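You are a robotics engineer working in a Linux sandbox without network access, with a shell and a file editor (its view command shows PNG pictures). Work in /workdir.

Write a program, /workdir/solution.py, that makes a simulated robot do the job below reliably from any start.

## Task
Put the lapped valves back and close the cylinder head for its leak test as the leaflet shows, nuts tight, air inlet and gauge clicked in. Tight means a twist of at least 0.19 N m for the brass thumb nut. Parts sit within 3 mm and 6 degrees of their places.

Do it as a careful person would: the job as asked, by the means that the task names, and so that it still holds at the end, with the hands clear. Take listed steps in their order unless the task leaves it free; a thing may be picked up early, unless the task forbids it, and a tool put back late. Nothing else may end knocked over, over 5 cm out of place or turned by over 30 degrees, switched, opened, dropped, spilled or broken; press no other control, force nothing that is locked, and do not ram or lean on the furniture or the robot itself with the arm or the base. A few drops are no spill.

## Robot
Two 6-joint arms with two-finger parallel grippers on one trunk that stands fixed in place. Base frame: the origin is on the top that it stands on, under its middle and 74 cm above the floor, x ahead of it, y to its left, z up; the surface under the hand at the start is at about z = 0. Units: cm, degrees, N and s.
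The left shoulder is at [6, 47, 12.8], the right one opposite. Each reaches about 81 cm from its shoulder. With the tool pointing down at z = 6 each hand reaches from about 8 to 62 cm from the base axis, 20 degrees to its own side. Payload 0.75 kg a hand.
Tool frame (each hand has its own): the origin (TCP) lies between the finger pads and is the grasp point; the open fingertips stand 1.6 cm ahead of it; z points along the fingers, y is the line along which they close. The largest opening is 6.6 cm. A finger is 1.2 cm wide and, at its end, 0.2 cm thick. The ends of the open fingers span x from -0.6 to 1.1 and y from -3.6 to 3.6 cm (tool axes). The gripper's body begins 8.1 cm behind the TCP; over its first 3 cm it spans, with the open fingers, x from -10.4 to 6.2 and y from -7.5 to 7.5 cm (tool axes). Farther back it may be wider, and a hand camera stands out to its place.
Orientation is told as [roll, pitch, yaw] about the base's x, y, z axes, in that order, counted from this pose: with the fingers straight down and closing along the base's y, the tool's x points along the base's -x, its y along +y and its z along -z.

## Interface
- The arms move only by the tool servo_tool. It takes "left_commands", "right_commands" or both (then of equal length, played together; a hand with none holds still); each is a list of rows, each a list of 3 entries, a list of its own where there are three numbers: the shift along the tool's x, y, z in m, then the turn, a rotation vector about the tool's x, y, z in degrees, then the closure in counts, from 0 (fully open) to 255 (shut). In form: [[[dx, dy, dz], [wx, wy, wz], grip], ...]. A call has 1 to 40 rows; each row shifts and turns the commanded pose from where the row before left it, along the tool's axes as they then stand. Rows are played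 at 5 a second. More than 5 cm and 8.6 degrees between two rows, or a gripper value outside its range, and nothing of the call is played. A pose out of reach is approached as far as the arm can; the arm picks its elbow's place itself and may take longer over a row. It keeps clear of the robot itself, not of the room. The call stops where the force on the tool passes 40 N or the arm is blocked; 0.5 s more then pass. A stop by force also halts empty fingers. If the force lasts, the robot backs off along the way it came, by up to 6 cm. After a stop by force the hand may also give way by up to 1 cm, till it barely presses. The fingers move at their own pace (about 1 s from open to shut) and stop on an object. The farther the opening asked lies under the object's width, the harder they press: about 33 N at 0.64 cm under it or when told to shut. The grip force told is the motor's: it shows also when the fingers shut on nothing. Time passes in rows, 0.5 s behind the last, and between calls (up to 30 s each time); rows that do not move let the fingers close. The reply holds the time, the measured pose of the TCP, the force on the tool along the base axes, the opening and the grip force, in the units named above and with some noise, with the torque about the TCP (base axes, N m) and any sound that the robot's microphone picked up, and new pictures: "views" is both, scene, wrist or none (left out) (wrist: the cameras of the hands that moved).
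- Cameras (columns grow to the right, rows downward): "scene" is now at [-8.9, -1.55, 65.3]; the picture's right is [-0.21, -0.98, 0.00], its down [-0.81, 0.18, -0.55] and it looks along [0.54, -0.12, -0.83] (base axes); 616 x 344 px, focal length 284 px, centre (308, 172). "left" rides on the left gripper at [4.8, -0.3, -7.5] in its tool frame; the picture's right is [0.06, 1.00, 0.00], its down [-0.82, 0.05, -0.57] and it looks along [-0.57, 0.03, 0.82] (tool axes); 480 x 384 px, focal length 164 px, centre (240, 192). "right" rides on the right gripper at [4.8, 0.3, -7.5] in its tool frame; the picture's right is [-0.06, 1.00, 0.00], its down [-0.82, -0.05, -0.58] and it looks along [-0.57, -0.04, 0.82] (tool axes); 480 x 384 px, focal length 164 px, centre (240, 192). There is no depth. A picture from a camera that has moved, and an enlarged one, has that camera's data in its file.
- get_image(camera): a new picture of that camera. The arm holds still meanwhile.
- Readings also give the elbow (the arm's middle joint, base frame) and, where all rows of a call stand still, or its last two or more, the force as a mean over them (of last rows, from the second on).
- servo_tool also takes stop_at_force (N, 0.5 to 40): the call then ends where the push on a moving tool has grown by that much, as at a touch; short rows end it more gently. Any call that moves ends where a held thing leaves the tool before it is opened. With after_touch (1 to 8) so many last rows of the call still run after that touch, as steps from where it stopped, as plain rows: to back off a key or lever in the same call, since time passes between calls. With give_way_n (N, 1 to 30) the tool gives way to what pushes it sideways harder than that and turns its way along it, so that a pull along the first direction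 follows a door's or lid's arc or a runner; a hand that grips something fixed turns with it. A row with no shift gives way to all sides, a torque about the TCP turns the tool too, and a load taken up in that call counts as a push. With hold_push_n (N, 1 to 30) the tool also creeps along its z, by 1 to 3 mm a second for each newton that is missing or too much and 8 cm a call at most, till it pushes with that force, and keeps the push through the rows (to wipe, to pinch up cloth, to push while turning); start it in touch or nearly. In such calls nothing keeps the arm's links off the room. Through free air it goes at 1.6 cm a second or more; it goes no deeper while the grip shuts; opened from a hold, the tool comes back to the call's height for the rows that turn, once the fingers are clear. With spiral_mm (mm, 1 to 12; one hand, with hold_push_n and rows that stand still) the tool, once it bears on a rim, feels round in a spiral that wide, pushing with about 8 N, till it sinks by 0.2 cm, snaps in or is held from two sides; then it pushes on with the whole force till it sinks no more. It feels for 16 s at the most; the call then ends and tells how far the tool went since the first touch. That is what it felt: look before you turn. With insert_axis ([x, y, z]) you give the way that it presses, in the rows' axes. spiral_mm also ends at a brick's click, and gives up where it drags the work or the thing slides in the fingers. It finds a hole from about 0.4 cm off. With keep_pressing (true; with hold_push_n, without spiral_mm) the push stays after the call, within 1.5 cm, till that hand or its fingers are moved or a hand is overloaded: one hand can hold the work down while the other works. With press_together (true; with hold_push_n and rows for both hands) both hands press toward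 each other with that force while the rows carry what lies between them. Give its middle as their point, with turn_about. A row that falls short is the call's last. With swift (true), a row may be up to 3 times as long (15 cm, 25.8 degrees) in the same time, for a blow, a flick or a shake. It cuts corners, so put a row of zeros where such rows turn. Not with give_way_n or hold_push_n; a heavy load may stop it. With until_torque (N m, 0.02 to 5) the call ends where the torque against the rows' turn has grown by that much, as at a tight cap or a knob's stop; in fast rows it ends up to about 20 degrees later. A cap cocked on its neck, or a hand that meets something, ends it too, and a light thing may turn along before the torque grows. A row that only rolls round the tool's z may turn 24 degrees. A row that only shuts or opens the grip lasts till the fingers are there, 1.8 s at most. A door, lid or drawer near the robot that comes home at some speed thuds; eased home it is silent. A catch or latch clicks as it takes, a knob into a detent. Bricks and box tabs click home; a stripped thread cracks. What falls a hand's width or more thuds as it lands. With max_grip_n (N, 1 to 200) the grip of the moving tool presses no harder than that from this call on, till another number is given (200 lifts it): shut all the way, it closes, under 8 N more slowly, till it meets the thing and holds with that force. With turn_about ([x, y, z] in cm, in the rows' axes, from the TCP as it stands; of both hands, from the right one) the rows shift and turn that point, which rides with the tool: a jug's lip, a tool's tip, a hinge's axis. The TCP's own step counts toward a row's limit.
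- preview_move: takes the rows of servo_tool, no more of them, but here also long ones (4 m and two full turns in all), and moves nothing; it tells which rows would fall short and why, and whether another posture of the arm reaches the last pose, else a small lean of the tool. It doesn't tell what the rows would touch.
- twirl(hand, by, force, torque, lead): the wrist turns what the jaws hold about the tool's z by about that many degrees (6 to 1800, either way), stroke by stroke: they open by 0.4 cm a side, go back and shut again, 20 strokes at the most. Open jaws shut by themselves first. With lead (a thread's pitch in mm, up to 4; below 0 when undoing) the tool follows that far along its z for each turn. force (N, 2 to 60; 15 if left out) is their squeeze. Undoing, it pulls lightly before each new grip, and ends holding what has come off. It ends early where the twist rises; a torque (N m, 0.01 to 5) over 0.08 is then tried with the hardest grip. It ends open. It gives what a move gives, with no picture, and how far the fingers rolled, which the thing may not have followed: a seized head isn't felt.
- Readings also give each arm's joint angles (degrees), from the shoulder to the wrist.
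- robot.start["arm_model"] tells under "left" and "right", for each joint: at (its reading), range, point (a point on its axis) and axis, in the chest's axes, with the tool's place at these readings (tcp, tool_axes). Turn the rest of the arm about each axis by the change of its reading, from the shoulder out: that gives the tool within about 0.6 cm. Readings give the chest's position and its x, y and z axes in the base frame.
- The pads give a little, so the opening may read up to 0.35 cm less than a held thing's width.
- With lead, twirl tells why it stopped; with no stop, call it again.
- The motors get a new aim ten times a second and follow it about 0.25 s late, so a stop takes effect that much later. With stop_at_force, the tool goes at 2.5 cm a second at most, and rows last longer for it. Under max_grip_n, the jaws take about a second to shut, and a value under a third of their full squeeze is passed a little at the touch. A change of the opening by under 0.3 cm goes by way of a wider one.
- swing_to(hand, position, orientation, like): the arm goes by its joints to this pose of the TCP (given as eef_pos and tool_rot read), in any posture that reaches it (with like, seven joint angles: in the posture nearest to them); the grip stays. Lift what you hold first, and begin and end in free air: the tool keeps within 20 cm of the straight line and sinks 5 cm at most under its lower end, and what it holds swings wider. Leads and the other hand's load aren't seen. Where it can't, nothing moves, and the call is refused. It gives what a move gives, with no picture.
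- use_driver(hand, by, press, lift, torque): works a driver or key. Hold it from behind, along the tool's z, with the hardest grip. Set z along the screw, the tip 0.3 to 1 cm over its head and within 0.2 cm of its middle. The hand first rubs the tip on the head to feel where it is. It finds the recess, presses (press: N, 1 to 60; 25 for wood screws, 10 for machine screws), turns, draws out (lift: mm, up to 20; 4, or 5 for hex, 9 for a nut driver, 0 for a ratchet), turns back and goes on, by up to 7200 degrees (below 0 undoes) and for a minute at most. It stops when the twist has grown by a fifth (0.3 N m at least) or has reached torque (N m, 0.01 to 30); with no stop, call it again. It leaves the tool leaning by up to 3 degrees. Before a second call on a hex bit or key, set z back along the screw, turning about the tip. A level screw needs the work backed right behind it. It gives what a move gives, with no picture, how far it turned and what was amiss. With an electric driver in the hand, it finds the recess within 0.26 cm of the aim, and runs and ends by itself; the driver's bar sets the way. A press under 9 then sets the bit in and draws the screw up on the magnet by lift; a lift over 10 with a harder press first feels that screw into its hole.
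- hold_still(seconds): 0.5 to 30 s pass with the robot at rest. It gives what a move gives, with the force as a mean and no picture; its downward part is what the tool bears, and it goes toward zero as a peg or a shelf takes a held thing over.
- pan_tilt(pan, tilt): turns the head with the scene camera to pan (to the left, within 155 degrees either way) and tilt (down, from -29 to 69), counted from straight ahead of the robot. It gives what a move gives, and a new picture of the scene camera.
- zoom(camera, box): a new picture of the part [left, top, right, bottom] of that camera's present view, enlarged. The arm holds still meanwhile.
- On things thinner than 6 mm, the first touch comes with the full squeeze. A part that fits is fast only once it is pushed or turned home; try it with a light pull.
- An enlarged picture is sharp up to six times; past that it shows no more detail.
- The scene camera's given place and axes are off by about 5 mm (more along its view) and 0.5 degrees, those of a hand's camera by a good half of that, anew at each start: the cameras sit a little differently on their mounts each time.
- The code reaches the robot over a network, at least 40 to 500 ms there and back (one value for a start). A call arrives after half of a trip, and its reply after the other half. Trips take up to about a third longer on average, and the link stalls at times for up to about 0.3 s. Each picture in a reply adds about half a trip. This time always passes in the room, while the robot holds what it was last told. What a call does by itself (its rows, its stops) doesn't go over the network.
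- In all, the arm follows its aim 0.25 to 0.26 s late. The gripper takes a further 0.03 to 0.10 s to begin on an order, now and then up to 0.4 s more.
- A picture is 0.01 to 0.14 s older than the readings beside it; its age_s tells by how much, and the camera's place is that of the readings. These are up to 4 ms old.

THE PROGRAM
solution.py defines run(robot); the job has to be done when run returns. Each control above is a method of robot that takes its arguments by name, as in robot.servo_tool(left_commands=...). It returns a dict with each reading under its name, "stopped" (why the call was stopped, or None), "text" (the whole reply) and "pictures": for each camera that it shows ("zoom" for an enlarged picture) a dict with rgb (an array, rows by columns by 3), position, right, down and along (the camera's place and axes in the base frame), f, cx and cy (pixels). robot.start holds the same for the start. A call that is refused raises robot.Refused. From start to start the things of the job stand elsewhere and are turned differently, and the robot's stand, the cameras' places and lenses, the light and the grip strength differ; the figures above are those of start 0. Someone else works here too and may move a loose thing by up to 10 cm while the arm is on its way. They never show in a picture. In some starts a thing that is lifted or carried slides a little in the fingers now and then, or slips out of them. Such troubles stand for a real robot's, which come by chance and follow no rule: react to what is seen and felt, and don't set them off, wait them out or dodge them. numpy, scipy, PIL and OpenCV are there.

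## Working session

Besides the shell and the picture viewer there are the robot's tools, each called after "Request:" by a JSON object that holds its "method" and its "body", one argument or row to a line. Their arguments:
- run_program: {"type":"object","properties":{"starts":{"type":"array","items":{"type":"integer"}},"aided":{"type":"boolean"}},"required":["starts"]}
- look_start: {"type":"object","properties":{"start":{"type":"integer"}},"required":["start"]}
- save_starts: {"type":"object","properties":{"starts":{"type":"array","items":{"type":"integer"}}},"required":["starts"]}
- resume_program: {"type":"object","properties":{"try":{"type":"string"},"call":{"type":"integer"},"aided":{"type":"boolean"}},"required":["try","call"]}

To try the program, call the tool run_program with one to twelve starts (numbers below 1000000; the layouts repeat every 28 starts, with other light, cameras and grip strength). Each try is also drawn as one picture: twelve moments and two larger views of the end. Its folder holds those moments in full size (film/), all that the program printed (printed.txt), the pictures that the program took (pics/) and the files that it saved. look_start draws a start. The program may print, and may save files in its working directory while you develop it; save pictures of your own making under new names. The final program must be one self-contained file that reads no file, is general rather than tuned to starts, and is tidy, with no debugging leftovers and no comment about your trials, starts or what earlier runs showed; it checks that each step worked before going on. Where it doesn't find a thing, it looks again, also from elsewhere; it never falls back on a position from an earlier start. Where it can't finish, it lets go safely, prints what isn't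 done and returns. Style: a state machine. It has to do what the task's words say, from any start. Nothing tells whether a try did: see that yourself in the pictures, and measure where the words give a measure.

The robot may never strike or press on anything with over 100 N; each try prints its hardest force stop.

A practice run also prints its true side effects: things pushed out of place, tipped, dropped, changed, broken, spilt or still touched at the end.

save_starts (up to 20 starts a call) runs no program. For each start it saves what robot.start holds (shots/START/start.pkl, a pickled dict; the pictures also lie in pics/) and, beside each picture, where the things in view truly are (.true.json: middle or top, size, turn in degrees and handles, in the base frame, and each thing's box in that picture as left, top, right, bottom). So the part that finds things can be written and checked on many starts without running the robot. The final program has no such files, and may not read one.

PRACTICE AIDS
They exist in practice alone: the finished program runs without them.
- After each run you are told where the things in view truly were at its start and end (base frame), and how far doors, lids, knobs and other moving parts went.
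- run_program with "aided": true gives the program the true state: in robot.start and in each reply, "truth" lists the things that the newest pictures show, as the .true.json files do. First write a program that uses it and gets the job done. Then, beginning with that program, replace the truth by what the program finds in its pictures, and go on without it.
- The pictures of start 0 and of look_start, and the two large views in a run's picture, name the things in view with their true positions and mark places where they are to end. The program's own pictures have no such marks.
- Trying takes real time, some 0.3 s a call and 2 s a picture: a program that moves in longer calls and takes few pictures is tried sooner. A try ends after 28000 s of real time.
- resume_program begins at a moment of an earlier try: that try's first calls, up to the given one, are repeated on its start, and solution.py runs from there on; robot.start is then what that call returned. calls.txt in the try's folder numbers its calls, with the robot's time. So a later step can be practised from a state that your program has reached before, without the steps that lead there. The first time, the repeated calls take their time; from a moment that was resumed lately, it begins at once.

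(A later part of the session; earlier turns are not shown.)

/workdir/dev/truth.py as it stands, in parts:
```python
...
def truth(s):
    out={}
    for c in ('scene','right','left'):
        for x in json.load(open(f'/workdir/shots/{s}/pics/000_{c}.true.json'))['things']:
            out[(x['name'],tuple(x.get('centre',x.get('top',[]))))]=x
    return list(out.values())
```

```bash
cd /workdir; cat src/45_gripper.py src/50_kinds.py src/55_bench.py src/60_sight.py
```

```text
# --------------------------------------------------------------------------------------------
# The gripper, in the tool frame
# --------------------------------------------------------------------------------------------

PAD_MIDDLE, FINGER_END = 0.3, 1.6
FINGER_SECTIONS = [(1.6, -0.15, 0.87, 0.25), (-3.6, -1.4, 2.35, 2.35), (-5.3, -2.0, 3.7, 2.8), (-8.0, -2.0, 2.6, 2.9)]
HAND_BLOCKS = [((-2.7, 2.7), (-7.7, 7.7), (-11.5, -8.0)), ((2.7, 6.2), (-1.3, 1.3), (-10.0, -7.2)),
               ((-10.4, -2.7), (-2.3, 2.3), (-14.5, -9.0)), ((-3.5, 3.5), (-3.5, 3.5), (-23.0, -11.5))]


def finger_corners(gap, side):
    """The four corners of each section of one finger."""
    return np.array([[[x, side * (gap / 2 + y), z] for x, y in ((x0, 0), (x1, 0), (x1, thick), (x0, thick))]
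                     for z, x0, x1, thick in FINGER_SECTIONS])


def finger_skin():
    """Points on the skin of one shut finger, set closer toward its end."""
    corners, points = finger_corners(0, 1), []
    for z in np.r_[np.arange(1.6, -1.7, -0.4), np.arange(-2.3, -8, -0.8)]:
        loop = np.array([np.interp(-z, -corners[:, 0, 2], column) for column in corners.reshape(-1, 12).T])
        loop = loop.reshape(4, 3)
        points += [loop + t * (np.roll(loop, 1, 0) - loop) for t in (0, 1 / 3, 2 / 3)]
    return np.vstack(points)


def block_points(spans, pitch=1.6):
    axes = [np.linspace(low, high, int((high - low) / pitch) + 2) for low, high in spans]
    points = np.stack(np.meshgrid(*axes), -1).reshape(-1, 3)
    return points[(np.isclose(points, points.min(0)) | np.isclose(points, points.max(0))).any(1)]


FINGER_SKIN = finger_skin()
HAND_POINTS = np.vstack([block_points(spans) for spans in HAND_BLOCKS])


def finger_points(gap):
    finger = FINGER_SKIN + EY * gap / 2
    return np.vstack([finger, finger * [1, -1, 1]])


def finger_marks(gap):
    """The edges of the pads that a hand's own camera sees."""
    lines = [((-0.12, 1.58), (0.84, 1.58)), ((-0.12, 1.58), (-0.65, -1.4)), ((0.84, 1.58), (1.2, 0.1)),
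             ((0.43, -0.56), (0.25, -1.6)), ((0.43, -0.56), (0.71, -1.6))]
    return Lines([stroke([a[0], side * gap / 2, a[1]], [b[0], side * gap / 2, b[1]], pitch=0.08, trim=0.08)
                  for a, b in lines for side in (1, -1)])
# --------------------------------------------------------------------------------------------
# Kinds of things and the ways to hold them
# --------------------------------------------------------------------------------------------


class Hold:
    """A grip: the tool's pose in the thing's frame, the width between the pads, and a cost."""

    def __init__(self, centre, across, lean, depth, width, cost):
        """The pads meet centre, depth cm from their ends; the tool leans from the thing's axis."""
        rotation = turn(EZ * (across - 90)) @ TOOL_DOWN @ turn(EY * lean)
        self.tool = pose(centre - rotation @ [PAD_MIDDLE, 0, FINGER_END - depth], rotation)
        self.centre, self.width, self.cost = centre, width, cost
        self.style = (tuple(centre), lean, depth)


class Kind:
    """A sort of thing.

    grips: (centre, heading of the line between the pads or None for any, width, cost).
    depths: how far the fingers may reach past a grip's centre, the best first.
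    """

    def __init__(self, name, shape, grips=(), depths=(), best_lean=0):
        self.name, self.shape, self.grips, self.depths, self.best_lean = name, shape, grips, depths, best_lean
        self.round = isinstance(shape, Lathe)
        self.corners = np.vstack(shape.hulls())
        self.middle = (self.corners.min(0) + self.corners.max(0)) / 2
        self.radius = float(np.linalg.norm(self.corners - self.middle, axis=1).max())

    def holds(self, placed):
        """The holds that come from above on a thing that lies like this."""
        up = placed[2, :3]
        level_line = heading(np.cross(EZ, up)) if abs(up[2]) < 0.97 else 0.0
        for centre, across, width, cost in self.grips:
            lines = level_line + np.arange(0, 360, 15) if across is None else (across, across + 180)
            for line in (a for a in lines if abs(level(a) @ up) < 0.55):
                for lean in np.arange(-172.5, 181, 7.5):
                    axis = turn(EZ * (line - 90)) @ TOOL_DOWN @ turn(EY * lean)[:, 2]
                    tilt = angle_between(axis, -up)
                    for rank, depth in enumerate(self.depths if tilt < 57 else ()):
                        extra = 0.4 * rank + (tilt / 50) ** 2 + 3 * (level(line) @ up) ** 2
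                        yield Hold(np.array(centre, float), line, lean, depth, width, cost + extra)


def axis_grips(*grips):
    return [((0, 0, height), None, width, cost) for height, width, cost in grips]


LARGE = Kind("large valve", LARGE_VALVE, axis_grips((6.7, 2.49, 0)), (0.8, 0.55), 57)
SMALL = Kind("small valve", SMALL_VALVE, axis_grips((6.7, 2.09, 0)), (0.7, 0.5), 57)
DOWELS = Kind("dowel", DOWEL, axis_grips((1.55, 1.2, 0), (1.0, 1.2, 1)), (0.45, 0.3))
SEALS = Kind("seal", SEAL, [((0.2, 4.63, 0.15), 90, 3.93, 0), ((3.63, 0.4, 0.15), 0, 1.95, 0.5),
                            ((-3.38, 0.4, 0.15), 0, 1.45, 0.8), ((0, -3.43, 0.15), 90, 1.55, 1.5)], (0.45, 0.1))
PLATES = Kind("plate", PLATE, [((0.2, 0.6, 2.2), 0, 2.17, 0)], (0.65, 0.3))
NUTS = Kind("thumb nut", NUT, axis_grips((2.6, 2.4, 0), (0.9, 1.7, 1.5)), (0.55, 0.3))
INLETS = Kind("air inlet", INLET, axis_grips((2.4, 1.39, 0)), (0.7, 0.45))
GAUGES = Kind("gauge", GAUGE, axis_grips((4.0, 4.2, 0)), (0.8, 0.4))
NUT_BOARDS, VALVE_BLOCKS = Kind("nut board", NUT_BOARD), Kind("valve block", VALVE_BLOCK)
SEAL_RESTS, CASTINGS = Kind("seal rest", SEAL_REST), Kind("cylinder head", CASTING)
STUDS_KIND = Kind("stud", STUD)


class Thing:
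    def __init__(self, kind, placed):
        self.kind, self.pose = kind, placed

    @property
    def middle(self):
        return apply(self.pose, self.kind.middle)
# --------------------------------------------------------------------------------------------
# The bench: what stands where, and ways for the arms between it
# --------------------------------------------------------------------------------------------

MAST_RADIUS = 5.0
LEAFLET_FOOT, LEAFLET_SLOPE, LEAFLET_TOP = 54.6, 0.3, 27.5
UNSEEN_HEIGHT = 6.5


class Bench:
    def __init__(self):
        self.head = None
        self.loose = []
        self.fitted = []

    def fixed(self):
        """The head with all that is on it; fitted things have their poses in the head's frame."""
        return ([Thing(CASTINGS, self.head)] + [Thing(STUDS_KIND, self.head @ pose([x, y, 0])) for x, y in STUDS]
                + [Thing(thing.kind, self.head @ thing.pose) for thing in self.fitted])

    def obstacles(self, without=None):
        return self.fixed() + [thing for thing in self.loose if thing is not without]

    def assembly(self):
        return Group([HEAD] + [(thing.kind.shape, thing.pose) for thing in self.fitted if thing.pose[2, 3] > -3])


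def clearance(points, pads, obstacles, floor=0.0, enough=2.5):
    """Least distance from padded points to the bench top, the mast, the leaflets and the obstacles."""
    x, y, z = points.T
    leaflet = corner_distance((LEAFLET_FOOT + LEAFLET_SLOPE * z - x) * 0.95, z - LEAFLET_TOP)
    least = min(enough, (np.minimum.reduce([z - floor, np.hypot(x, y) - MAST_RADIUS, leaflet]) - pads).min())
    for thing in obstacles:
        near = np.linalg.norm(points - thing.middle, axis=1) - pads < thing.kind.radius + least
        if near.any():
            least = min(least, (thing.kind.shape.distance(apply(inverse(thing.pose), points[near])) - pads[near]).min())
    return float(least)


def arm_clearance(hand, q, gap, obstacles, load=None, floor=0.0):
    """Clearance of the arm at these joint angles; load is a thing with its pose in the tool frame."""
    carried = np.zeros((0, 3)) if load is None else apply(load.pose, load.kind.corners)
    slim, links = np.vstack([finger_points(gap), carried]), hand.links(q)
    points = np.vstack([apply(hand.tool_at(q), np.vstack([slim, HAND_POINTS])), links])
    pads = np.r_[np.zeros(len(slim)), np.full(len(HAND_POINTS), 0.4), np.full(len(links), 3.5)]
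    return clearance(points, pads, obstacles, floor)


def raised(hand, q, height):
    """Joint angles on a way up: straight while that is in reach, then by the shoulder."""
    tool, way = hand.tool_at(q), [q]
    for lift in np.arange(2.0, height + 0.1, 2.0):
        upright = hand.joints_for(shifted(tool, EZ * lift))
        if joint_margin(upright) < 4 or np.abs(upright - way[-1]).max() > 12:
            out = np.linalg.norm((tool[:3, 3] - SHOULDERS[hand.side])[:2])
            upright = way[-1] - np.eye(6)[1] * np.degrees(2.0 / max(out, 20))
            tool = shifted(hand.tool_at(upright), -EZ * lift)
        way.append(upright)
    return way


def between(hand, a, b, pace=4.0):
    """Joint angles from a to b, the tool going by about pace cm from one to the next."""
    sweep_length = np.abs(b - a) @ [0.8, 0.8, 0.6, 0.35, 0.35, 0.0]
    count = int(max(sweep_length * 0.7 / pace, np.abs(b - a)[3:].sum() / 7.5)) + 1
    return list(np.linspace(a, b, count + 1)[1:])


def route(hand, goal, obstacles, load=None):
    """A way in joint angles that rises, crosses over everything and comes down."""
    gap = hand.gap if load is not None else FULL_GAP

    def climb(q):
        way = raised(hand, q, 24)
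        free = next((k for k, p in enumerate(way)
                     if arm_clearance(hand, p, gap, obstacles, load, UNSEEN_HEIGHT) > 1.2), len(way) - 1)
        return way, free

    (up, first), (down, last) = climb(hand.q), climb(goal)
    for more in (0, 1, 2, 4, 6, 9, 12):
        a, b = min(first + more, len(up) - 1), min(last + more, len(down) - 1)
        crossing = between(hand, up[a], down[b], 2.5)
        if all(arm_clearance(hand, q, gap, obstacles, load, UNSEEN_HEIGHT - 1) > 1.0 for q in crossing):
            return up[1:a + 1] + between(hand, up[a], down[b]) + down[:b][::-1]
    folded = [np.r_[q[0], -25, 85, 0, 100, q[5]] for q in (hand.q, goal)]
    stops = [up[first + 1 if first + 1 < len(up) else first]] + folded + [down[min(last + 3, len(down) - 1)]]
    crossing = [q for a, b in zip(stops, stops[1:]) for q in between(hand, a, b)]
    return up[1:first + 2] + crossing + down[:min(last + 3, len(down) - 1)][::-1]
# --------------------------------------------------------------------------------------------
# Looking with the hands' cameras, and calibrating the arms by it
# --------------------------------------------------------------------------------------------


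def zoom_box(lens, camera, points, most=6.0):
    """The part of a camera's picture that takes in these points."""
    size = np.array(lens["rgb"].shape[1::-1], float)
    local = apply(inverse(camera), points)
    pixels = np.clip(lens["f"] * local[:, :2] / np.maximum(local[:, 2:], 0.5) + [lens["cx"], lens["cy"]], 0, size)
    span = size * np.clip((np.ptp(pixels, axis=0) / size).max(), 1 / most, 1)
    corner = np.clip((pixels.min(0) + pixels.max(0) - span) / 2, 0, size - span)
    return np.r_[corner, np.minimum(corner + span, size)].tolist()


def surround(points, margin):
    return np.vstack([points + margin * step for step in np.vstack([np.eye(3), -np.eye(3)])])


def snapshot(hand, points, most=5.0):
    """A picture of these points by the hand's camera, with the fingers left out."""
    box_ = zoom_box(hand.robot.start["pictures"][hand.side], hand.tool @ hand.mount(), points, most)
    picture = hand.robot.zoom(camera=hand.side, box=box_)["pictures"]["zoom"]
    hand.q = hand.picture_joints(picture)
    view = View(picture, hand.tool @ hand.mount())
    for side in (1, -1):
        corners = apply(hand.tool, finger_corners(max(hand.gap, 0), side)[:3])
        for pair in zip(corners, corners[1:]):
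            view.hide(np.vstack(pair), 0.04 * view.scale_at(hand.tool[:3, 3]) + 2)
    return view


def locate(shape, guesses, views, spread, radius, count=3):
    """The best fit of a shape within radius cm of one of the guesses, and the share of its edges found."""
    view, starts = views[-1], []
    for guess in guesses:
        pixels = radius * view.scale_at(guess[:3, 3])
        slack = int(np.clip(pixels / 14, 1, 4))
        starts += [(score, start, guess) for score, start in sweep(shape, guess, view, pixels + 2, slack, count)]
    best = guesses[0], 0.0
    for _, start, guess in sorted(starts, key=lambda entry: -entry[0])[:count + 1]:
        reaches = (2 * slack + 2, 1.5 * slack + 2, 3, 3, 2.5, 2)
        best = max(best, fit(shape, start, views, spread, reaches, guess), key=lambda result: result[1])
    return best


def certainty(shape, placed, view, floor):
    """Weights for the six directions of a nudge, by how well the view pins the shape down."""
    offsets, weights, slopes = edge_terms(shape, placed, view, 2)
    weights = weights / (1 + (offsets / 0.8) ** 2) ** 2
    doubt = 1.5 ** 2 * np.linalg.inv(slopes.T @ (weights[:, None] * slopes) + 0.01 * np.eye(6))
    return np.linalg.cholesky(np.linalg.inv(doubt + np.diag(np.repeat(floor, 3)) ** 2)).T


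class Calibration:
    """Finds a hand's errors from its camera's views of its own fingers and of the head."""

    SPREAD = np.r_[[1.5, 1.0, 1.0, 2, 2, 2.5], [0.4] * 4, [0.3] * 6, [1.0, 0.5, 0.5]]
    MIDDLE = np.array([0.0, 1.8, 0.5])

    def __init__(self, hand, bench):
        self.hand, self.bench = hand, bench
        self.of_fingers, self.of_head = [], []

    def viewpoints(self, count):
        """Joint angles, as unlike as may be, from which the camera sees the deck."""
        hand, obstacles = self.hand, self.bench.obstacles()
        target, found = apply(self.bench.head, self.MIDDLE), []
        outward = heading(target - SHOULDERS[hand.side])
        for distance in (17, 22, 28, 35):
            for lean, way, roll in itertools.product((0, 20, 40, 60), range(0, 360, 45), range(0, 360, 30)):
                rotation = turn(level(outward + way) * lean) @ turn(EZ * (outward + roll)) @ TOOL_DOWN
                sight = rotation @ unit([-0.3, 0, 1])
                q = hand.joints_for(pose(target - distance * sight - rotation @ hand.mount()[:3, 3], rotation))
                if (lean or not way) and sight[2] < -0.68 and joint_margin(q) > 8 and abs(q[3]) < 70 and abs(q[5]) < 125:
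                    found.append(q)
            if len(found) > 60:
                break
        weights, picked = np.array([2, 2, 2, 1.2, 1.5, 0.4]), []
        while found and len(picked) < count:
            apart = [min(np.linalg.norm((q - p) * weights) for p in picked) if picked else -np.abs(q[3:6:2]).sum()
                     for q in found]
            q = found.pop(int(np.argmax(apart)))
            if arm_clearance(hand, q, FULL_GAP, obstacles) > 2.4:
                picked.append(q)
        return picked[:1] + sorted(picked[1:], key=lambda q: q[5])

    def see_fingers(self):
        hand, marks = self.hand, finger_marks(self.hand.gap)
        view = snapshot(hand, surround(apply(hand.tool, marks.piece[0]), 0.9))
        view.hidden[3:-3, 3:-3] = 0
        tool, share = locate(marks, [hand.tool], [view], [0.3] * 3 + [0.4] * 3, 0.9)
        if share > 0.45:
            self.of_fingers.append((inverse(view.camera) @ tool, certainty(marks, tool, view, (0.03, 0.5))))
            self.solve()

    def see_head(self):
        hand, head, shape = self.hand, self.bench.head, self.bench.assembly()
        doubt = (3.5, 1.5, 0.8)[min(len(self.of_head), 2)]
        view = snapshot(hand, surround(apply(head, DECK.piece[0]), doubt))
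        guesses = [nudged(head, [0, 0, 0, 0, 0, yaw]) for yaw in ((0, -4, 4) if doubt > 3 else (0,))]
        seen, share = locate(shape, guesses, [view], [doubt] * 3 + [4] * 3, doubt)
        seen, share = fit(shape, seen, [view], [1] * 3 + [4] * 3, (6, 4, 3, 2, 2))
        if share > 0.45:
            self.of_head.append((hand.q, inverse(view.camera) @ seen, certainty(shape, seen, view, (0.025, 0.06))))
            self.solve()
        return share

    def misfit(self, errors):
        hand = self.hand
        mount = hand.mount(errors)
        terms = [weights @ difference(mount @ seen, pose()) for seen, weights in self.of_fingers]
        terms += [weights @ difference(hand.tool_at(q, errors) @ mount @ seen, self.bench.head)
                  for q, seen, weights in self.of_head]
        return np.concatenate([np.arcsinh(term / 4) * 4 for term in terms] + [errors / self.SPREAD])

    def solve(self):
        self.hand.errors = least_squares(self.misfit, self.hand.errors, max_nfev=12).x

    def run(self, count):
        for k, q in enumerate(self.viewpoints(count)):
            self.hand.follow(route(self.hand, q, self.bench.obstacles()))
            if k in (0, 2):
                self.see_fingers()
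            self.see_head()
        return len(self.of_head) >= 3
```

```bash
cd /workdir; cat src/80_plan.py; for f in dev/x.sh dev/rec.py dev/e4.py dev/lib.py dev/logv.py dev/truth.py dev/tt.py dev/p1.py; do echo "## $f"; cat $f; done
```

```text
# --------------------------------------------------------------------------------------------
# Planning: which hand takes a thing, and how, so that it can also put it in its place
# --------------------------------------------------------------------------------------------


class Seat:
    """Where a part goes, in the head's frame.

    The other values are heights over that place: where the part is lined up, where it first
    meets what guides it, and how low it must be brought before it may be let go.
    """

    def __init__(self, name, kind, position, hover, entry, enough):
        self.name, self.kind, self.pose = name, kind, pose(position)
        self.hover, self.entry, self.enough = hover, entry, enough


SEATS = ([Seat("large valve", LARGE, (1.35, 0.3, -7.8), 7.6, 4.2, 3.5),
          Seat("small valve", SMALL, (-1.25, 0.3, -7.8), 7.6, 4.2, 3.5)]
         + [Seat(f"dowel {k + 1}", DOWELS, (x, y, -1.0), 4.0, 3.6, 2.7) for k, (x, y) in enumerate(DOWEL_STUDS)]
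         + [Seat("seal", SEALS, (0, 0, 0), 3.05, 2.6, 0.7), Seat("plate", PLATES, (0, 0, 0.3), 2.8, 2.3, 0.0)]
         + [Seat(f"thumb nut {k + 1}", NUTS, (x, y, 1.5), 1.5, 1.1, 0.6) for k, (x, y) in enumerate(STUDS)]
         + [Seat("air inlet", INLETS, (*PORTS[0], 1.95), 1.55, 1.15, 0.0),
            Seat("gauge", GAUGES, (*PORTS[1], 1.95), 1.55, 1.15, 0.0)])
LOOK_BACK, READY_BACK = 6.0, 1.5


def backed(tool, distance):
    return tool @ pose([0, 0, -distance])


def open_gap(width):
    return min(width + 1.4, FULL_GAP)


def passage_cost(hand, stops, obstacles):
    """What it costs to pass through these (tool pose, gap); None where that cannot be done."""
    joints = [hand.joints_for(tool) for tool, _ in stops]
    margin = min(joint_margin(q) for q in joints)
    if margin < 3 or np.abs(np.diff(joints, axis=0)).max(initial=0) > 45:
        return None
    free = 2.5
    for q, (_, gap) in zip(joints, stops):
        free = min(free, arm_clearance(hand, q, gap, obstacles, floor=-0.1))
        if free < 0.12:
            return None
    wrist = (joints[0][3] / 110) ** 2 + (joints[0][5] / 220) ** 2
    return 4 * max(0.7 - free, 0) + 0.2 * max(1.5 - free, 0) + 0.08 * max(15 - margin, 0) + wrist


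def take_cost(hand, thing, hold, obstacles):
    tool, gap = thing.pose @ hold.tool, open_gap(hold.width)
    if thing.kind.shape.distance(apply(hold.tool, finger_points(hold.width + 0.5))).min() < 0.08:
        return None
    stops = [(tool, gap), (backed(tool, 1.5), gap), (backed(tool, 3.5), gap), (backed(tool, LOOK_BACK), FULL_GAP),
             (shifted(tool, 2 * EZ), hold.width)]
    return passage_cost(hand, stops, obstacles)


def best_fitting(hand, seat, grip, width, bench):
    """The cheapest way to seat a part that has the tool at pose grip: (cost, spin, lowest height)."""
    obstacles, best = bench.obstacles(), None
    for spin in range(0, 360, 15) if seat.kind.round else (0,):
        tool = bench.head @ seat.pose @ flat(0, 0, 0, spin) @ grip

        def at(height, gap):
            return shifted(tool, EZ * height), gap

        for lowest in np.linspace(0, seat.enough, int(seat.enough / 0.3) + 1 + (seat.enough > 0)):
            stops = [at(lowest, width + 0.7), at(seat.entry, width), at(seat.hover + 1.5, width),
                     (backed(at(lowest, 0)[0], 2), width + 0.7)]
            cost = passage_cost(hand, stops, obstacles)
            if cost is not None and (best is None or cost + 0.7 * lowest < best[0]):
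                best = cost + 0.7 * lowest, spin, lowest
            if cost is not None and cost < 1.5 or best is not None and 0.7 * lowest > best[0]:
                break
    return best


def direct_plan(hands, thing, seat, bench):
    """The cheapest (cost, hand, hold) that takes the thing straight to its seat, or None."""
    obstacles, kind, best, fittings = bench.obstacles(thing), thing.kind, None, {}
    options = [(hold.cost + ((hold.style[1] - kind.best_lean) / 25) ** 2 + (hand.side == "left"), hand, hold)
               for hold in kind.holds(thing.pose) if abs(hold.style[1]) < 85 for hand in hands]
    for cost, hand, hold in sorted(options, key=lambda option: option[0]):
        if best is not None and cost + min(fitting[0] for fitting in fittings.values() if fitting) >= best[0]:
            break
        key = hand.side, hold.style if kind.round else id(hold)
        taking = take_cost(hand, thing, hold, obstacles) if fittings.get(key, True) else None
        if taking is None:
            continue
        if key not in fittings:
            fittings[key] = best_fitting(hand, seat, hold.tool, hold.width, bench)
        if fittings[key] and (best is None or cost + taking + fittings[key][0] < best[0]):
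            best = cost + taking + fittings[key][0], hand, hold
    return best
## dev/x.sh
#!/bin/bash
# build an experiment: src + recorder + given file
cd /workdir; (for f in src/*.py; do cat $f; echo; echo; done; cat dev/rec.py; cat $1) > solution.py; python3 -m py_compile solution.py
## dev/rec.py
import pickle, time
np.set_printoptions(precision=2,suppress=True,linewidth=160)
class Rec:
    def __init__(s,robot): s.r=robot; s.log=[]; s.start=robot.start; s.Refused=robot.Refused; s.last=robot.start; s.tag=None; s.extra={}
    def __getattr__(s,n):
        def f(**k):
            r=getattr(s.r,n)(**k)
            if 'clock' in r: s.last=r
            s.log.append((n,s.tag,k,r,{a:b for a,b in s.last.items() if a not in('pictures','text')}))
            return r
        return f
    def zoomat(s,cam,c,z,tag=None):
        W,H=(616,344) if cam=='scene' else (480,384)
        w=W/z;h=H/z; s.tag=tag
        x=min(max(c[0]-w/2,0),W-w);y=min(max(c[1]-h/2,0),H-h)
        r=s.zoom(camera=cam,box=[x,y,min(x+w,W),min(y+h,H)])['pictures']['zoom']; s.tag=None
        return r
    def save(s): pickle.dump((s.start,s.log),open('log.pkl','wb')); pickle.dump(s.extra,open('extra.pkl','wb'))
def tool_pose(p,r): return pose(p,Rotation.from_euler('xyz',r,degrees=True).as_matrix()@TOOL_DOWN)
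def jmove(H,T):
    q=H.joints_for(T); n=int(np.abs(q-H.q).max()/6)+1
    return H.follow([H.q+(q-H.q)*k/n for k in range(1,n+1)])
## dev/e4.py
def run(robot):
    rb=Rec(robot); bench=Bench()
    try:
        hands={s:Hand(rb,s) for s in ('right','left')}
        bench.head=pose([28.19,-15.22,10.25])
        for s,n in (('right',7),('left',5)):
            t=time.time(); H=hands[s]; home=H.q.copy(); C=Calibration(H,bench)
            print(s,C.run(n),len(C.of_head),len(C.of_fingers),'t %.1f'%(time.time()-t),H.reply['clock']); print(H.errors); print(C.misfit(H.errors)[:-19].reshape(-1,6).round(1).tolist())
            H.follow(route(H,home,bench.obstacles()))
    finally: rb.save()
## dev/lib.py
import glob,sys
sys.path.insert(0,'/workdir/dev')
from logv import *
from truth import truth
import json,time
np.set_printoptions(precision=2,suppress=True,linewidth=170)
for _f in sorted(glob.glob('/workdir/src/*.py')): exec(compile(open(_f).read(),_f,'exec'))
def draw(view,items,scale=1,gamma=0.8):
    m=(255*(view.rgb/255.)**gamma).astype(np.uint8)
    m[view.hidden>0]=(m[view.hidden>0]*0.7+np.array([0,0,50])).astype(np.uint8)
    m=cv2.resize(m,None,fx=scale,fy=scale,interpolation=cv2.INTER_CUBIC)
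    cols=[(0,255,0),(255,0,255),(0,255,255),(255,255,0),(255,0,0)]
    for k,(shape,T) in enumerate(items):
        for u in outline(shape,T,view)[1]:
            cv2.circle(m,tuple(int(v) for v in np.rint(((u+.5)*scale-.5)*16)),12,cols[k%5],-1,cv2.LINE_AA,4)
    return m
def crop(m,c,w,h=None):
    h=h or w
    return cv2.getRectSubPix(m,(int(w),int(h)),(float(c[0]),float(c[1])))
def bundle(make,params,obs,free,reaches=(4,3,2,2),prior=None,verbose=True):
    """make(params)->shape; obs: list of [views, pose, spread, expected]; refines params in `free` and poses"""
    params=dict(params); p0=dict(params)
    for reach in reaches:
        shape=make(params); n=len(free)
        H=np.diag([1/(prior or {}).get(k,0.2)**2 for k in free]); b=H@np.array([p0[k]-params[k] for k in free])
        alts=[make({**params,k:params[k]+1e-3}) for k in free]; sh=[]
        for o in obs:
            views,T,spread,exp=o
            T,share=fit(shape,T,views,spread,(reach,reach),exp); o[1]=T; sh.append(share)
            A=np.zeros((n+6,n+6)); g=np.zeros(n+6)
            for v in views:
                pts,pix,nor,sg=outline(shape,T,v)
                if len(pts)==0: continue
                off,w,J=edge_terms(shape,T,v,reach)
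                eye=apply(inverse(T),v.eye)
                cols=[]
                for a in alts:
                    ap=a.edges(eye)[0]; D=((ap[None]-pts[:,None])**2).sum(-1); idx=D.argmin(1)
                    cols.append(((v.project(apply(T,ap[idx]))-pix)*nor).sum(1)/1e-3*(D.min(1)<(4e-3)**2))
                Jp=np.stack(cols,1)
                w=w/(1+(off/(0.4*reach))**2)**2; JJ=np.hstack([Jp,J])
                A+=JJ.T@(w[:,None]*JJ); g+=JJ.T@(w*off)
            K=np.diag(1/np.array(spread,float)**2); A[n:,n:]+=K; g[n:]+=K@difference(T,exp)
            Ci=np.linalg.inv(A[n:,n:]); H+=A[:n,:n]-A[:n,n:]@Ci@A[n:,:n]; b+=g[:n]-A[:n,n:]@Ci@g[n:]
        d=np.linalg.solve(H,b)
        for k,x in zip(free,d): params[k]+=x
        if verbose: print('reach',reach,'share %.3f'%np.mean(sh),'max step %.3f'%np.abs(d).max())
    return params,dict(zip(free,np.sqrt(np.diag(np.linalg.inv(H)))))

class _R: pass
def hand_for(run,side='right',errors=None):
    r=_R(); r.start=load(run)[0]; H=Hand(r,side)
    if errors is not None: H.errors[:]=errors
    return H
E0=np.r_[-0.87,-0.34,-0.37,1.71,-1.59,-3.55,-0.07,0.48,-0.36,0.1,0.07,0.16,0.23,-0.22,0.3,0.16,-1.0,0,0]
def wview(H,p): return View(p,H.tool_at(H.picture_joints(p))@H.mount())
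def along(p,axis): return pose(p,turn_between(EZ,axis))
## dev/logv.py
import pickle,sys,numpy as np
from PIL import Image,ImageDraw
def load(run):
    return pickle.load(open(f'/workdir/runs/{run}/log.pkl','rb'))
def pics(run,tag=None):
    st,log=load(run); out=[]
    for i,(n,t,k,r,l) in enumerate(log):
        for c,p in r.get('pictures',{}).items():
            if tag is None or t==tag: out.append(dict(p,i=i,tag=t,cam=k.get('camera',c),state=l,truth=r.get('truth')))
    return out
def mont(ims,cols,path,scale=1,labels=None):
    ims=[Image.fromarray(m) if isinstance(m,np.ndarray) else m for m in ims]
    ims=[m.resize((int(m.width*scale),int(m.height*scale)),Image.LANCZOS) for m in ims]
    w=max(m.width for m in ims);h=max(m.height for m in ims)
    W=Image.new('RGB',(w*cols,h*((len(ims)+cols-1)//cols)))
    for i,m in enumerate(ims):
        ImageDraw.Draw(m).text((2,2),str(labels[i] if labels else i),fill=(255,255,0))
        W.paste(m,((i%cols)*w,(i//cols)*h))
    W.save(path)
import cv2
def grid(rgb,scale=2,step=40,gamma=0.7):
    m=(255*(rgb/255.)**gamma).astype(np.uint8)
    m=cv2.resize(m,None,fx=scale,fy=scale,interpolation=cv2.INTER_CUBIC)
    for x in range(0,rgb.shape[1],step):
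        for y in range(0,rgb.shape[0],step):
            cv2.drawMarker(m,(int(x*scale),int(y*scale)),(0,255,255),cv2.MARKER_CROSS,5,1)
        cv2.putText(m,str(x),(int(x*scale)+2,20),0,0.4,(0,255,0),1)
    for y in range(0,rgb.shape[0],step): cv2.putText(m,str(y),(2,int(y*scale)-2),0,0.4,(0,255,0),1)
    return m
def ortho(p,z,x0,x1,y0,y1,res,M=None):
    """top view, x up, y left; M maps model->world (R,t)"""
    xs=np.arange(x1,x0,-1/res); ys=np.arange(y1,y0,-1/res)
    X=np.stack(np.broadcast_arrays(xs[:,None],ys[None,:],z),-1)
    if M is not None: X=X@M[0].T+M[1]
    d=X-p['position']; w=d@p['along']
    u=p['cx']+p['f']*(d@p['right'])/w-.5; v=p['cy']+p['f']*(d@p['down'])/w-.5
    return cv2.remap(p['rgb'],u.astype(np.float32),v.astype(np.float32),cv2.INTER_CUBIC)
def ogrid(m,x1,y1,res,gamma=0.7,step=1):
    m=(255*(m/255.)**gamma).astype(np.uint8)
    for i in np.arange(0,m.shape[0]/res,step):
        cv2.putText(m,'%g'%(x1-i),(0,int(i*res)),0,0.35,(0,255,0),1)
        for j in np.arange(0,m.shape[1]/res,step): cv2.drawMarker(m,(int(j*res),int(i*res)),(0,255,255),cv2.MARKER_CROSS,4,1)
    for j in np.arange(0,m.shape[1]/res,step): cv2.putText(m,'%g'%(y1-j),(int(j*res),10),0,0.35,(0,255,0),1)
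    return m
## dev/truth.py
import json,pickle,glob
def truth(s):
    out={}
    for c in ('scene','right','left'):
        for x in json.load(open(f'/workdir/shots/{s}/pics/000_{c}.true.json'))['things']:
            out[(x['name'],tuple(x.get('centre',x.get('top',[]))))]=x
    return list(out.values())
## dev/tt.py
KINDS={'large lapped valve':LARGE,'small lapped valve':SMALL,'hollow dowel':DOWELS,'red rubber seal':SEALS,'blue test plate':PLATES,'brass thumb nut':NUTS,'yellow air inlet':INLETS,'pressure gauge':GAUGES,'nut board':NUT_BOARDS,'valve block':VALVE_BLOCKS,'seal rest':SEAL_RESTS}
def from_truth(x,axis=None):
    k=KINDS.get(x['name'])
    if k is None: return None
    c=np.array(x['centre']); R=turn(EZ*(x['yaw']+90))
    if k.round:
        R=np.eye(3)
        if x['tilt']>5: R=turn(EZ*(x['yaw']-90 if axis is None else axis))@turn(EY*x['tilt'])
    return Thing(k,pose(c-R@k.middle,R))
## dev/p1.py
from lib import *
exec(open('tt.py').read())
b=Bench(); b.head=pose([28.19,-15.22,10.25]); hs=[hand_for('011_start0',s) for s in ('right','left')]
b.loose=[t for t in map(from_truth,truth(0)) if t]
for t in b.loose: print(t.kind.name,t.pose[:3,3],heading(t.pose[:,2 if t.kind.round else 1]))
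for seat in SEATS:
    t0=time.time(); th=next(t for t in b.loose if t.kind is seat.kind); p=direct_plan(hs,th,seat,b)
    if p: print(seat.name,'%.2f'%p[0],p[1].side,np.array(p[2].style[0]),p[2].style[1:],p[1].joints_for(th.pose@p[2].tool).round(),np.array(best_fitting(p[1],seat,p[2].tool,p[2].width,b)),'%.1fs'%(time.time()-t0))
    else: print(seat.name,None,'%.1fs'%(time.time()-t0))
    b.loose.remove(th); b.fitted.append(Thing(seat.kind,seat.pose))
```

View /workdir/start0/pics/000_scene.png

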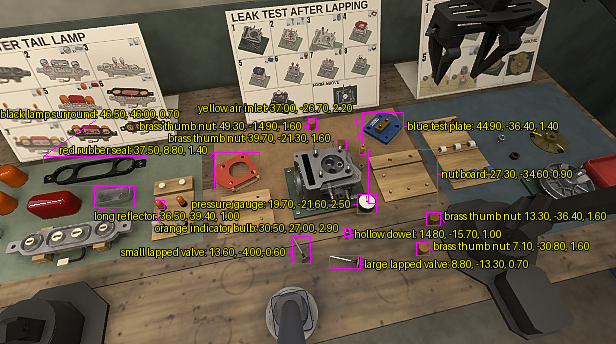

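```bash
cd /workdir/dev; python3 -c "
from truth import *
for x in truth(0): print({k:v for k,v in x.items() if k!='box'})
"; python3 p1.py; ls ../v | head -100; ls ../runs; ls ../runs/012_start0
```

```text
{'name': 'large lapped valve', 'centre': [8.8, -13.3, 0.7], 'size': [2.5, 2.5, 6.8], 'yaw': -26.0, 'tilt': 82, 'foot_top_z': [-1.2, 2.7]}
{'name': 'small lapped valve', 'centre': [13.6, -4.0, 0.6], 'size': [2.1, 2.1, 6.8], 'yaw': -72.0, 'tilt': 83, 'foot_top_z': [-1.0, 2.3]}
{'name': 'hollow dowel', 'centre': [14.8, -15.7, 1.0], 'size': [1.2, 1.2, 2.0], 'yaw': 46.0, 'tilt': 0, 'foot_top_z': [0.0, 2.0]}
{'name': 'hollow dowel', 'centre': [31.6, -24.6, 1.0], 'size': [1.2, 1.2, 2.0], 'yaw': 115.0, 'tilt': 0, 'foot_top_z': [0.0, 2.0]}
{'name': 'red rubber seal', 'centre': [37.5, 8.8, 1.4], 'size': [10.8, 8.7, 0.3], 'yaw': -70.0, 'tilt': 0, 'foot_top_z': [1.2, 1.5]}
{'name': 'blue test plate', 'centre': [44.9, -36.4, 1.4], 'size': [10.8, 8.7, 2.8], 'yaw': 127.0, 'tilt': 0, 'foot_top_z': [0.0, 2.8]}
{'name': 'brass thumb nut', 'centre': [7.1, -30.8, 1.6], 'size': [2.4, 2.4, 3.2], 'yaw': -78.0, 'tilt': 0, 'foot_top_z': [0.0, 3.2]}
{'name': 'brass thumb nut', 'centre': [13.3, -36.4, 1.6], 'size': [2.4, 2.4, 3.2], 'yaw': 76.0, 'tilt': 0, 'foot_top_z': [0.0, 3.2]}
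{'name': 'brass thumb nut', 'centre': [49.3, -14.9, 1.6], 'size': [2.4, 2.4, 3.2], 'yaw': -113.0, 'tilt': 0, 'foot_top_z': [0.0, 3.2]}
{'name': 'brass thumb nut', 'centre': [39.7, -21.3, 1.6], 'size': [2.4, 2.4, 3.2], 'yaw': -100.0, 'tilt': 0, 'foot_top_z': [0.0, 3.2]}
{'name': 'yellow air inlet', 'centre': [37.0, -26.7, 2.2], 'size': [1.4, 1.4, 4.3], 'yaw': 5.0, 'tilt': 0, 'foot_top_z': [0.0, 4.3]}
{'name': 'pressure gauge', 'centre': [19.7, -21.6, 2.5], 'size': [4.2, 4.2, 5.0], 'yaw': 121.0, 'tilt': 0, 'foot_top_z': [0.0, 5.0]}
{'name': 'long reflector', 'centre': [36.5, 39.4, 1.0], 'size': [8.4, 3.6, 2.0], 'yaw': -90.0, 'tilt': 0, 'foot_top_z': [0.0, 2.0]}
{'name': 'nut board', 'centre': [27.3, -34.6, 0.9], 'size': [14.2, 13.6, 1.7], 'yaw': -90.0, 'tilt': 0, 'foot_top_z': [0.0, 1.7]}
{'name': 'orange indicator bulb', 'centre': [30.5, 27.0, 2.9], 'size': [1.5, 1.5, 3.7], 'yaw': -90.0, 'tilt': 0, 'foot_top_z': [1.0, 4.7]}
{'name': 'black lamp surround', 'centre': [46.5, 46.0, 0.7], 'size': [26.1, 5.7, 1.4], 'yaw': -90.0, 'tilt': 0, 'foot_top_z': [0.0, 1.4]}
large valve [ 10.28 -10.27   0.23] -116.00000000000001
small valve [16.81 -2.96  0.19] -162.0
dowel [ 14.8 -15.7   0. ] 0.0
dowel [ 31.6 -24.6   0. ] 0.0
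seal [37.68  7.59  1.25] 110.0
plate [ 44.38 -35.29   0.  ] -53.0
thumb nut [  7.1 -30.8   0. ] 0.0
thumb nut [ 13.3 -36.4   0. ] 0.0
thumb nut [ 49.3 -14.9   0. ] 0.0
thumb nut [ 39.7 -21.3   0. ] 0.0
air inlet [ 37.   -26.7    0.05] 0.0
gauge [ 19.7 -21.6   0. ] 0.0
nut board [ 27.3  -34.6    0.05] 90.0
large valve 3.98 right [0.  0.  6.7] (np.float64(67.5), 0.55) [ 92.  -1. 137. -13.  32.  38.] [  2.63 120.     2.33] 5.9s
small valve 7.62 right [0.  0.  6.7] (np.float64(82.5), 0.7) [ 84.  23. 100.  -1.  57.  66.] [4.84 0.   2.92] 1.7s
dowel 1 1.35 right [0.   0.   1.55] (np.float64(-7.5), 0.45) [ 77.   4. 127.  -8.  44.  53.] [ 1.1  30.    0.54] 1.2s
dowel 2 2.02 right [0.   0.   1.55] (np.float64(15.0), 0.45) [ 33.   5. 128.  19.  41. 109.] [  1.22 150.     0.54] 2.4s
seal 3.04 right [-3.38  0.4   0.15] (np.float64(-15.0), 0.1) [ 58.  53.  44.  12.  74. -54.] [1.09 0.   0.7 ] 0.3s
plate 0.12 right [0.2 0.6 2.2] (np.float64(0.0), 0.65) [ 16.  18. 105.   0.  57.  69.] [0.02 0.   0.  ] 0.0s
thumb nut 1 0.03 right [0.  0.  2.6] (np.float64(0.0), 0.55) [ 86. -24. 153.   0.  51.  -4.] [  0.03 285.     0.  ] 0.4s
thumb nut 2 0.12 right [0.  0.  2.6] (np.float64(7.5), 0.55) [ 56. -25. 155.  -1.  58.  -3.] [  0.01 330.     0.  ] 0.9s
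thumb nut 3 0.35 right [0.  0.  2.6] (np.float64(0.0), 0.55) [  37.   42.   62.    0.   76. -113.] [  0.09 210.     0.  ] 0.9s
thumb nut 4 0.25 right [0.  0.  2.6] (np.float64(7.5), 0.55) [34. 23. 96.  7. 65. 60.] [ 0.05 30.    0.  ] 0.8s
air inlet 0.92 right [0.  0.  2.4] (np.float64(0.0), 0.7) [ 33.  13. 112.   0.  55.  63.] [ 0.82 45.    0.  ] 0.4s
gauge 1.18 right [0. 0. 4.] (np.float64(-15.0), 0.4) [ 65. -10. 139.  -9.  37.  26.] [ 0.16 30.    0.  ] 1.5s
a.png
b.png
s0.png
s10.png
s20.png
003_start0
004_start0
006_start0
007_start0
008_start0
009_start0
010_start0
011_start0
012_start0
calls.txt
extra.pkl
film
film.png
log.pkl
pics
printed.txt
solution.py
```

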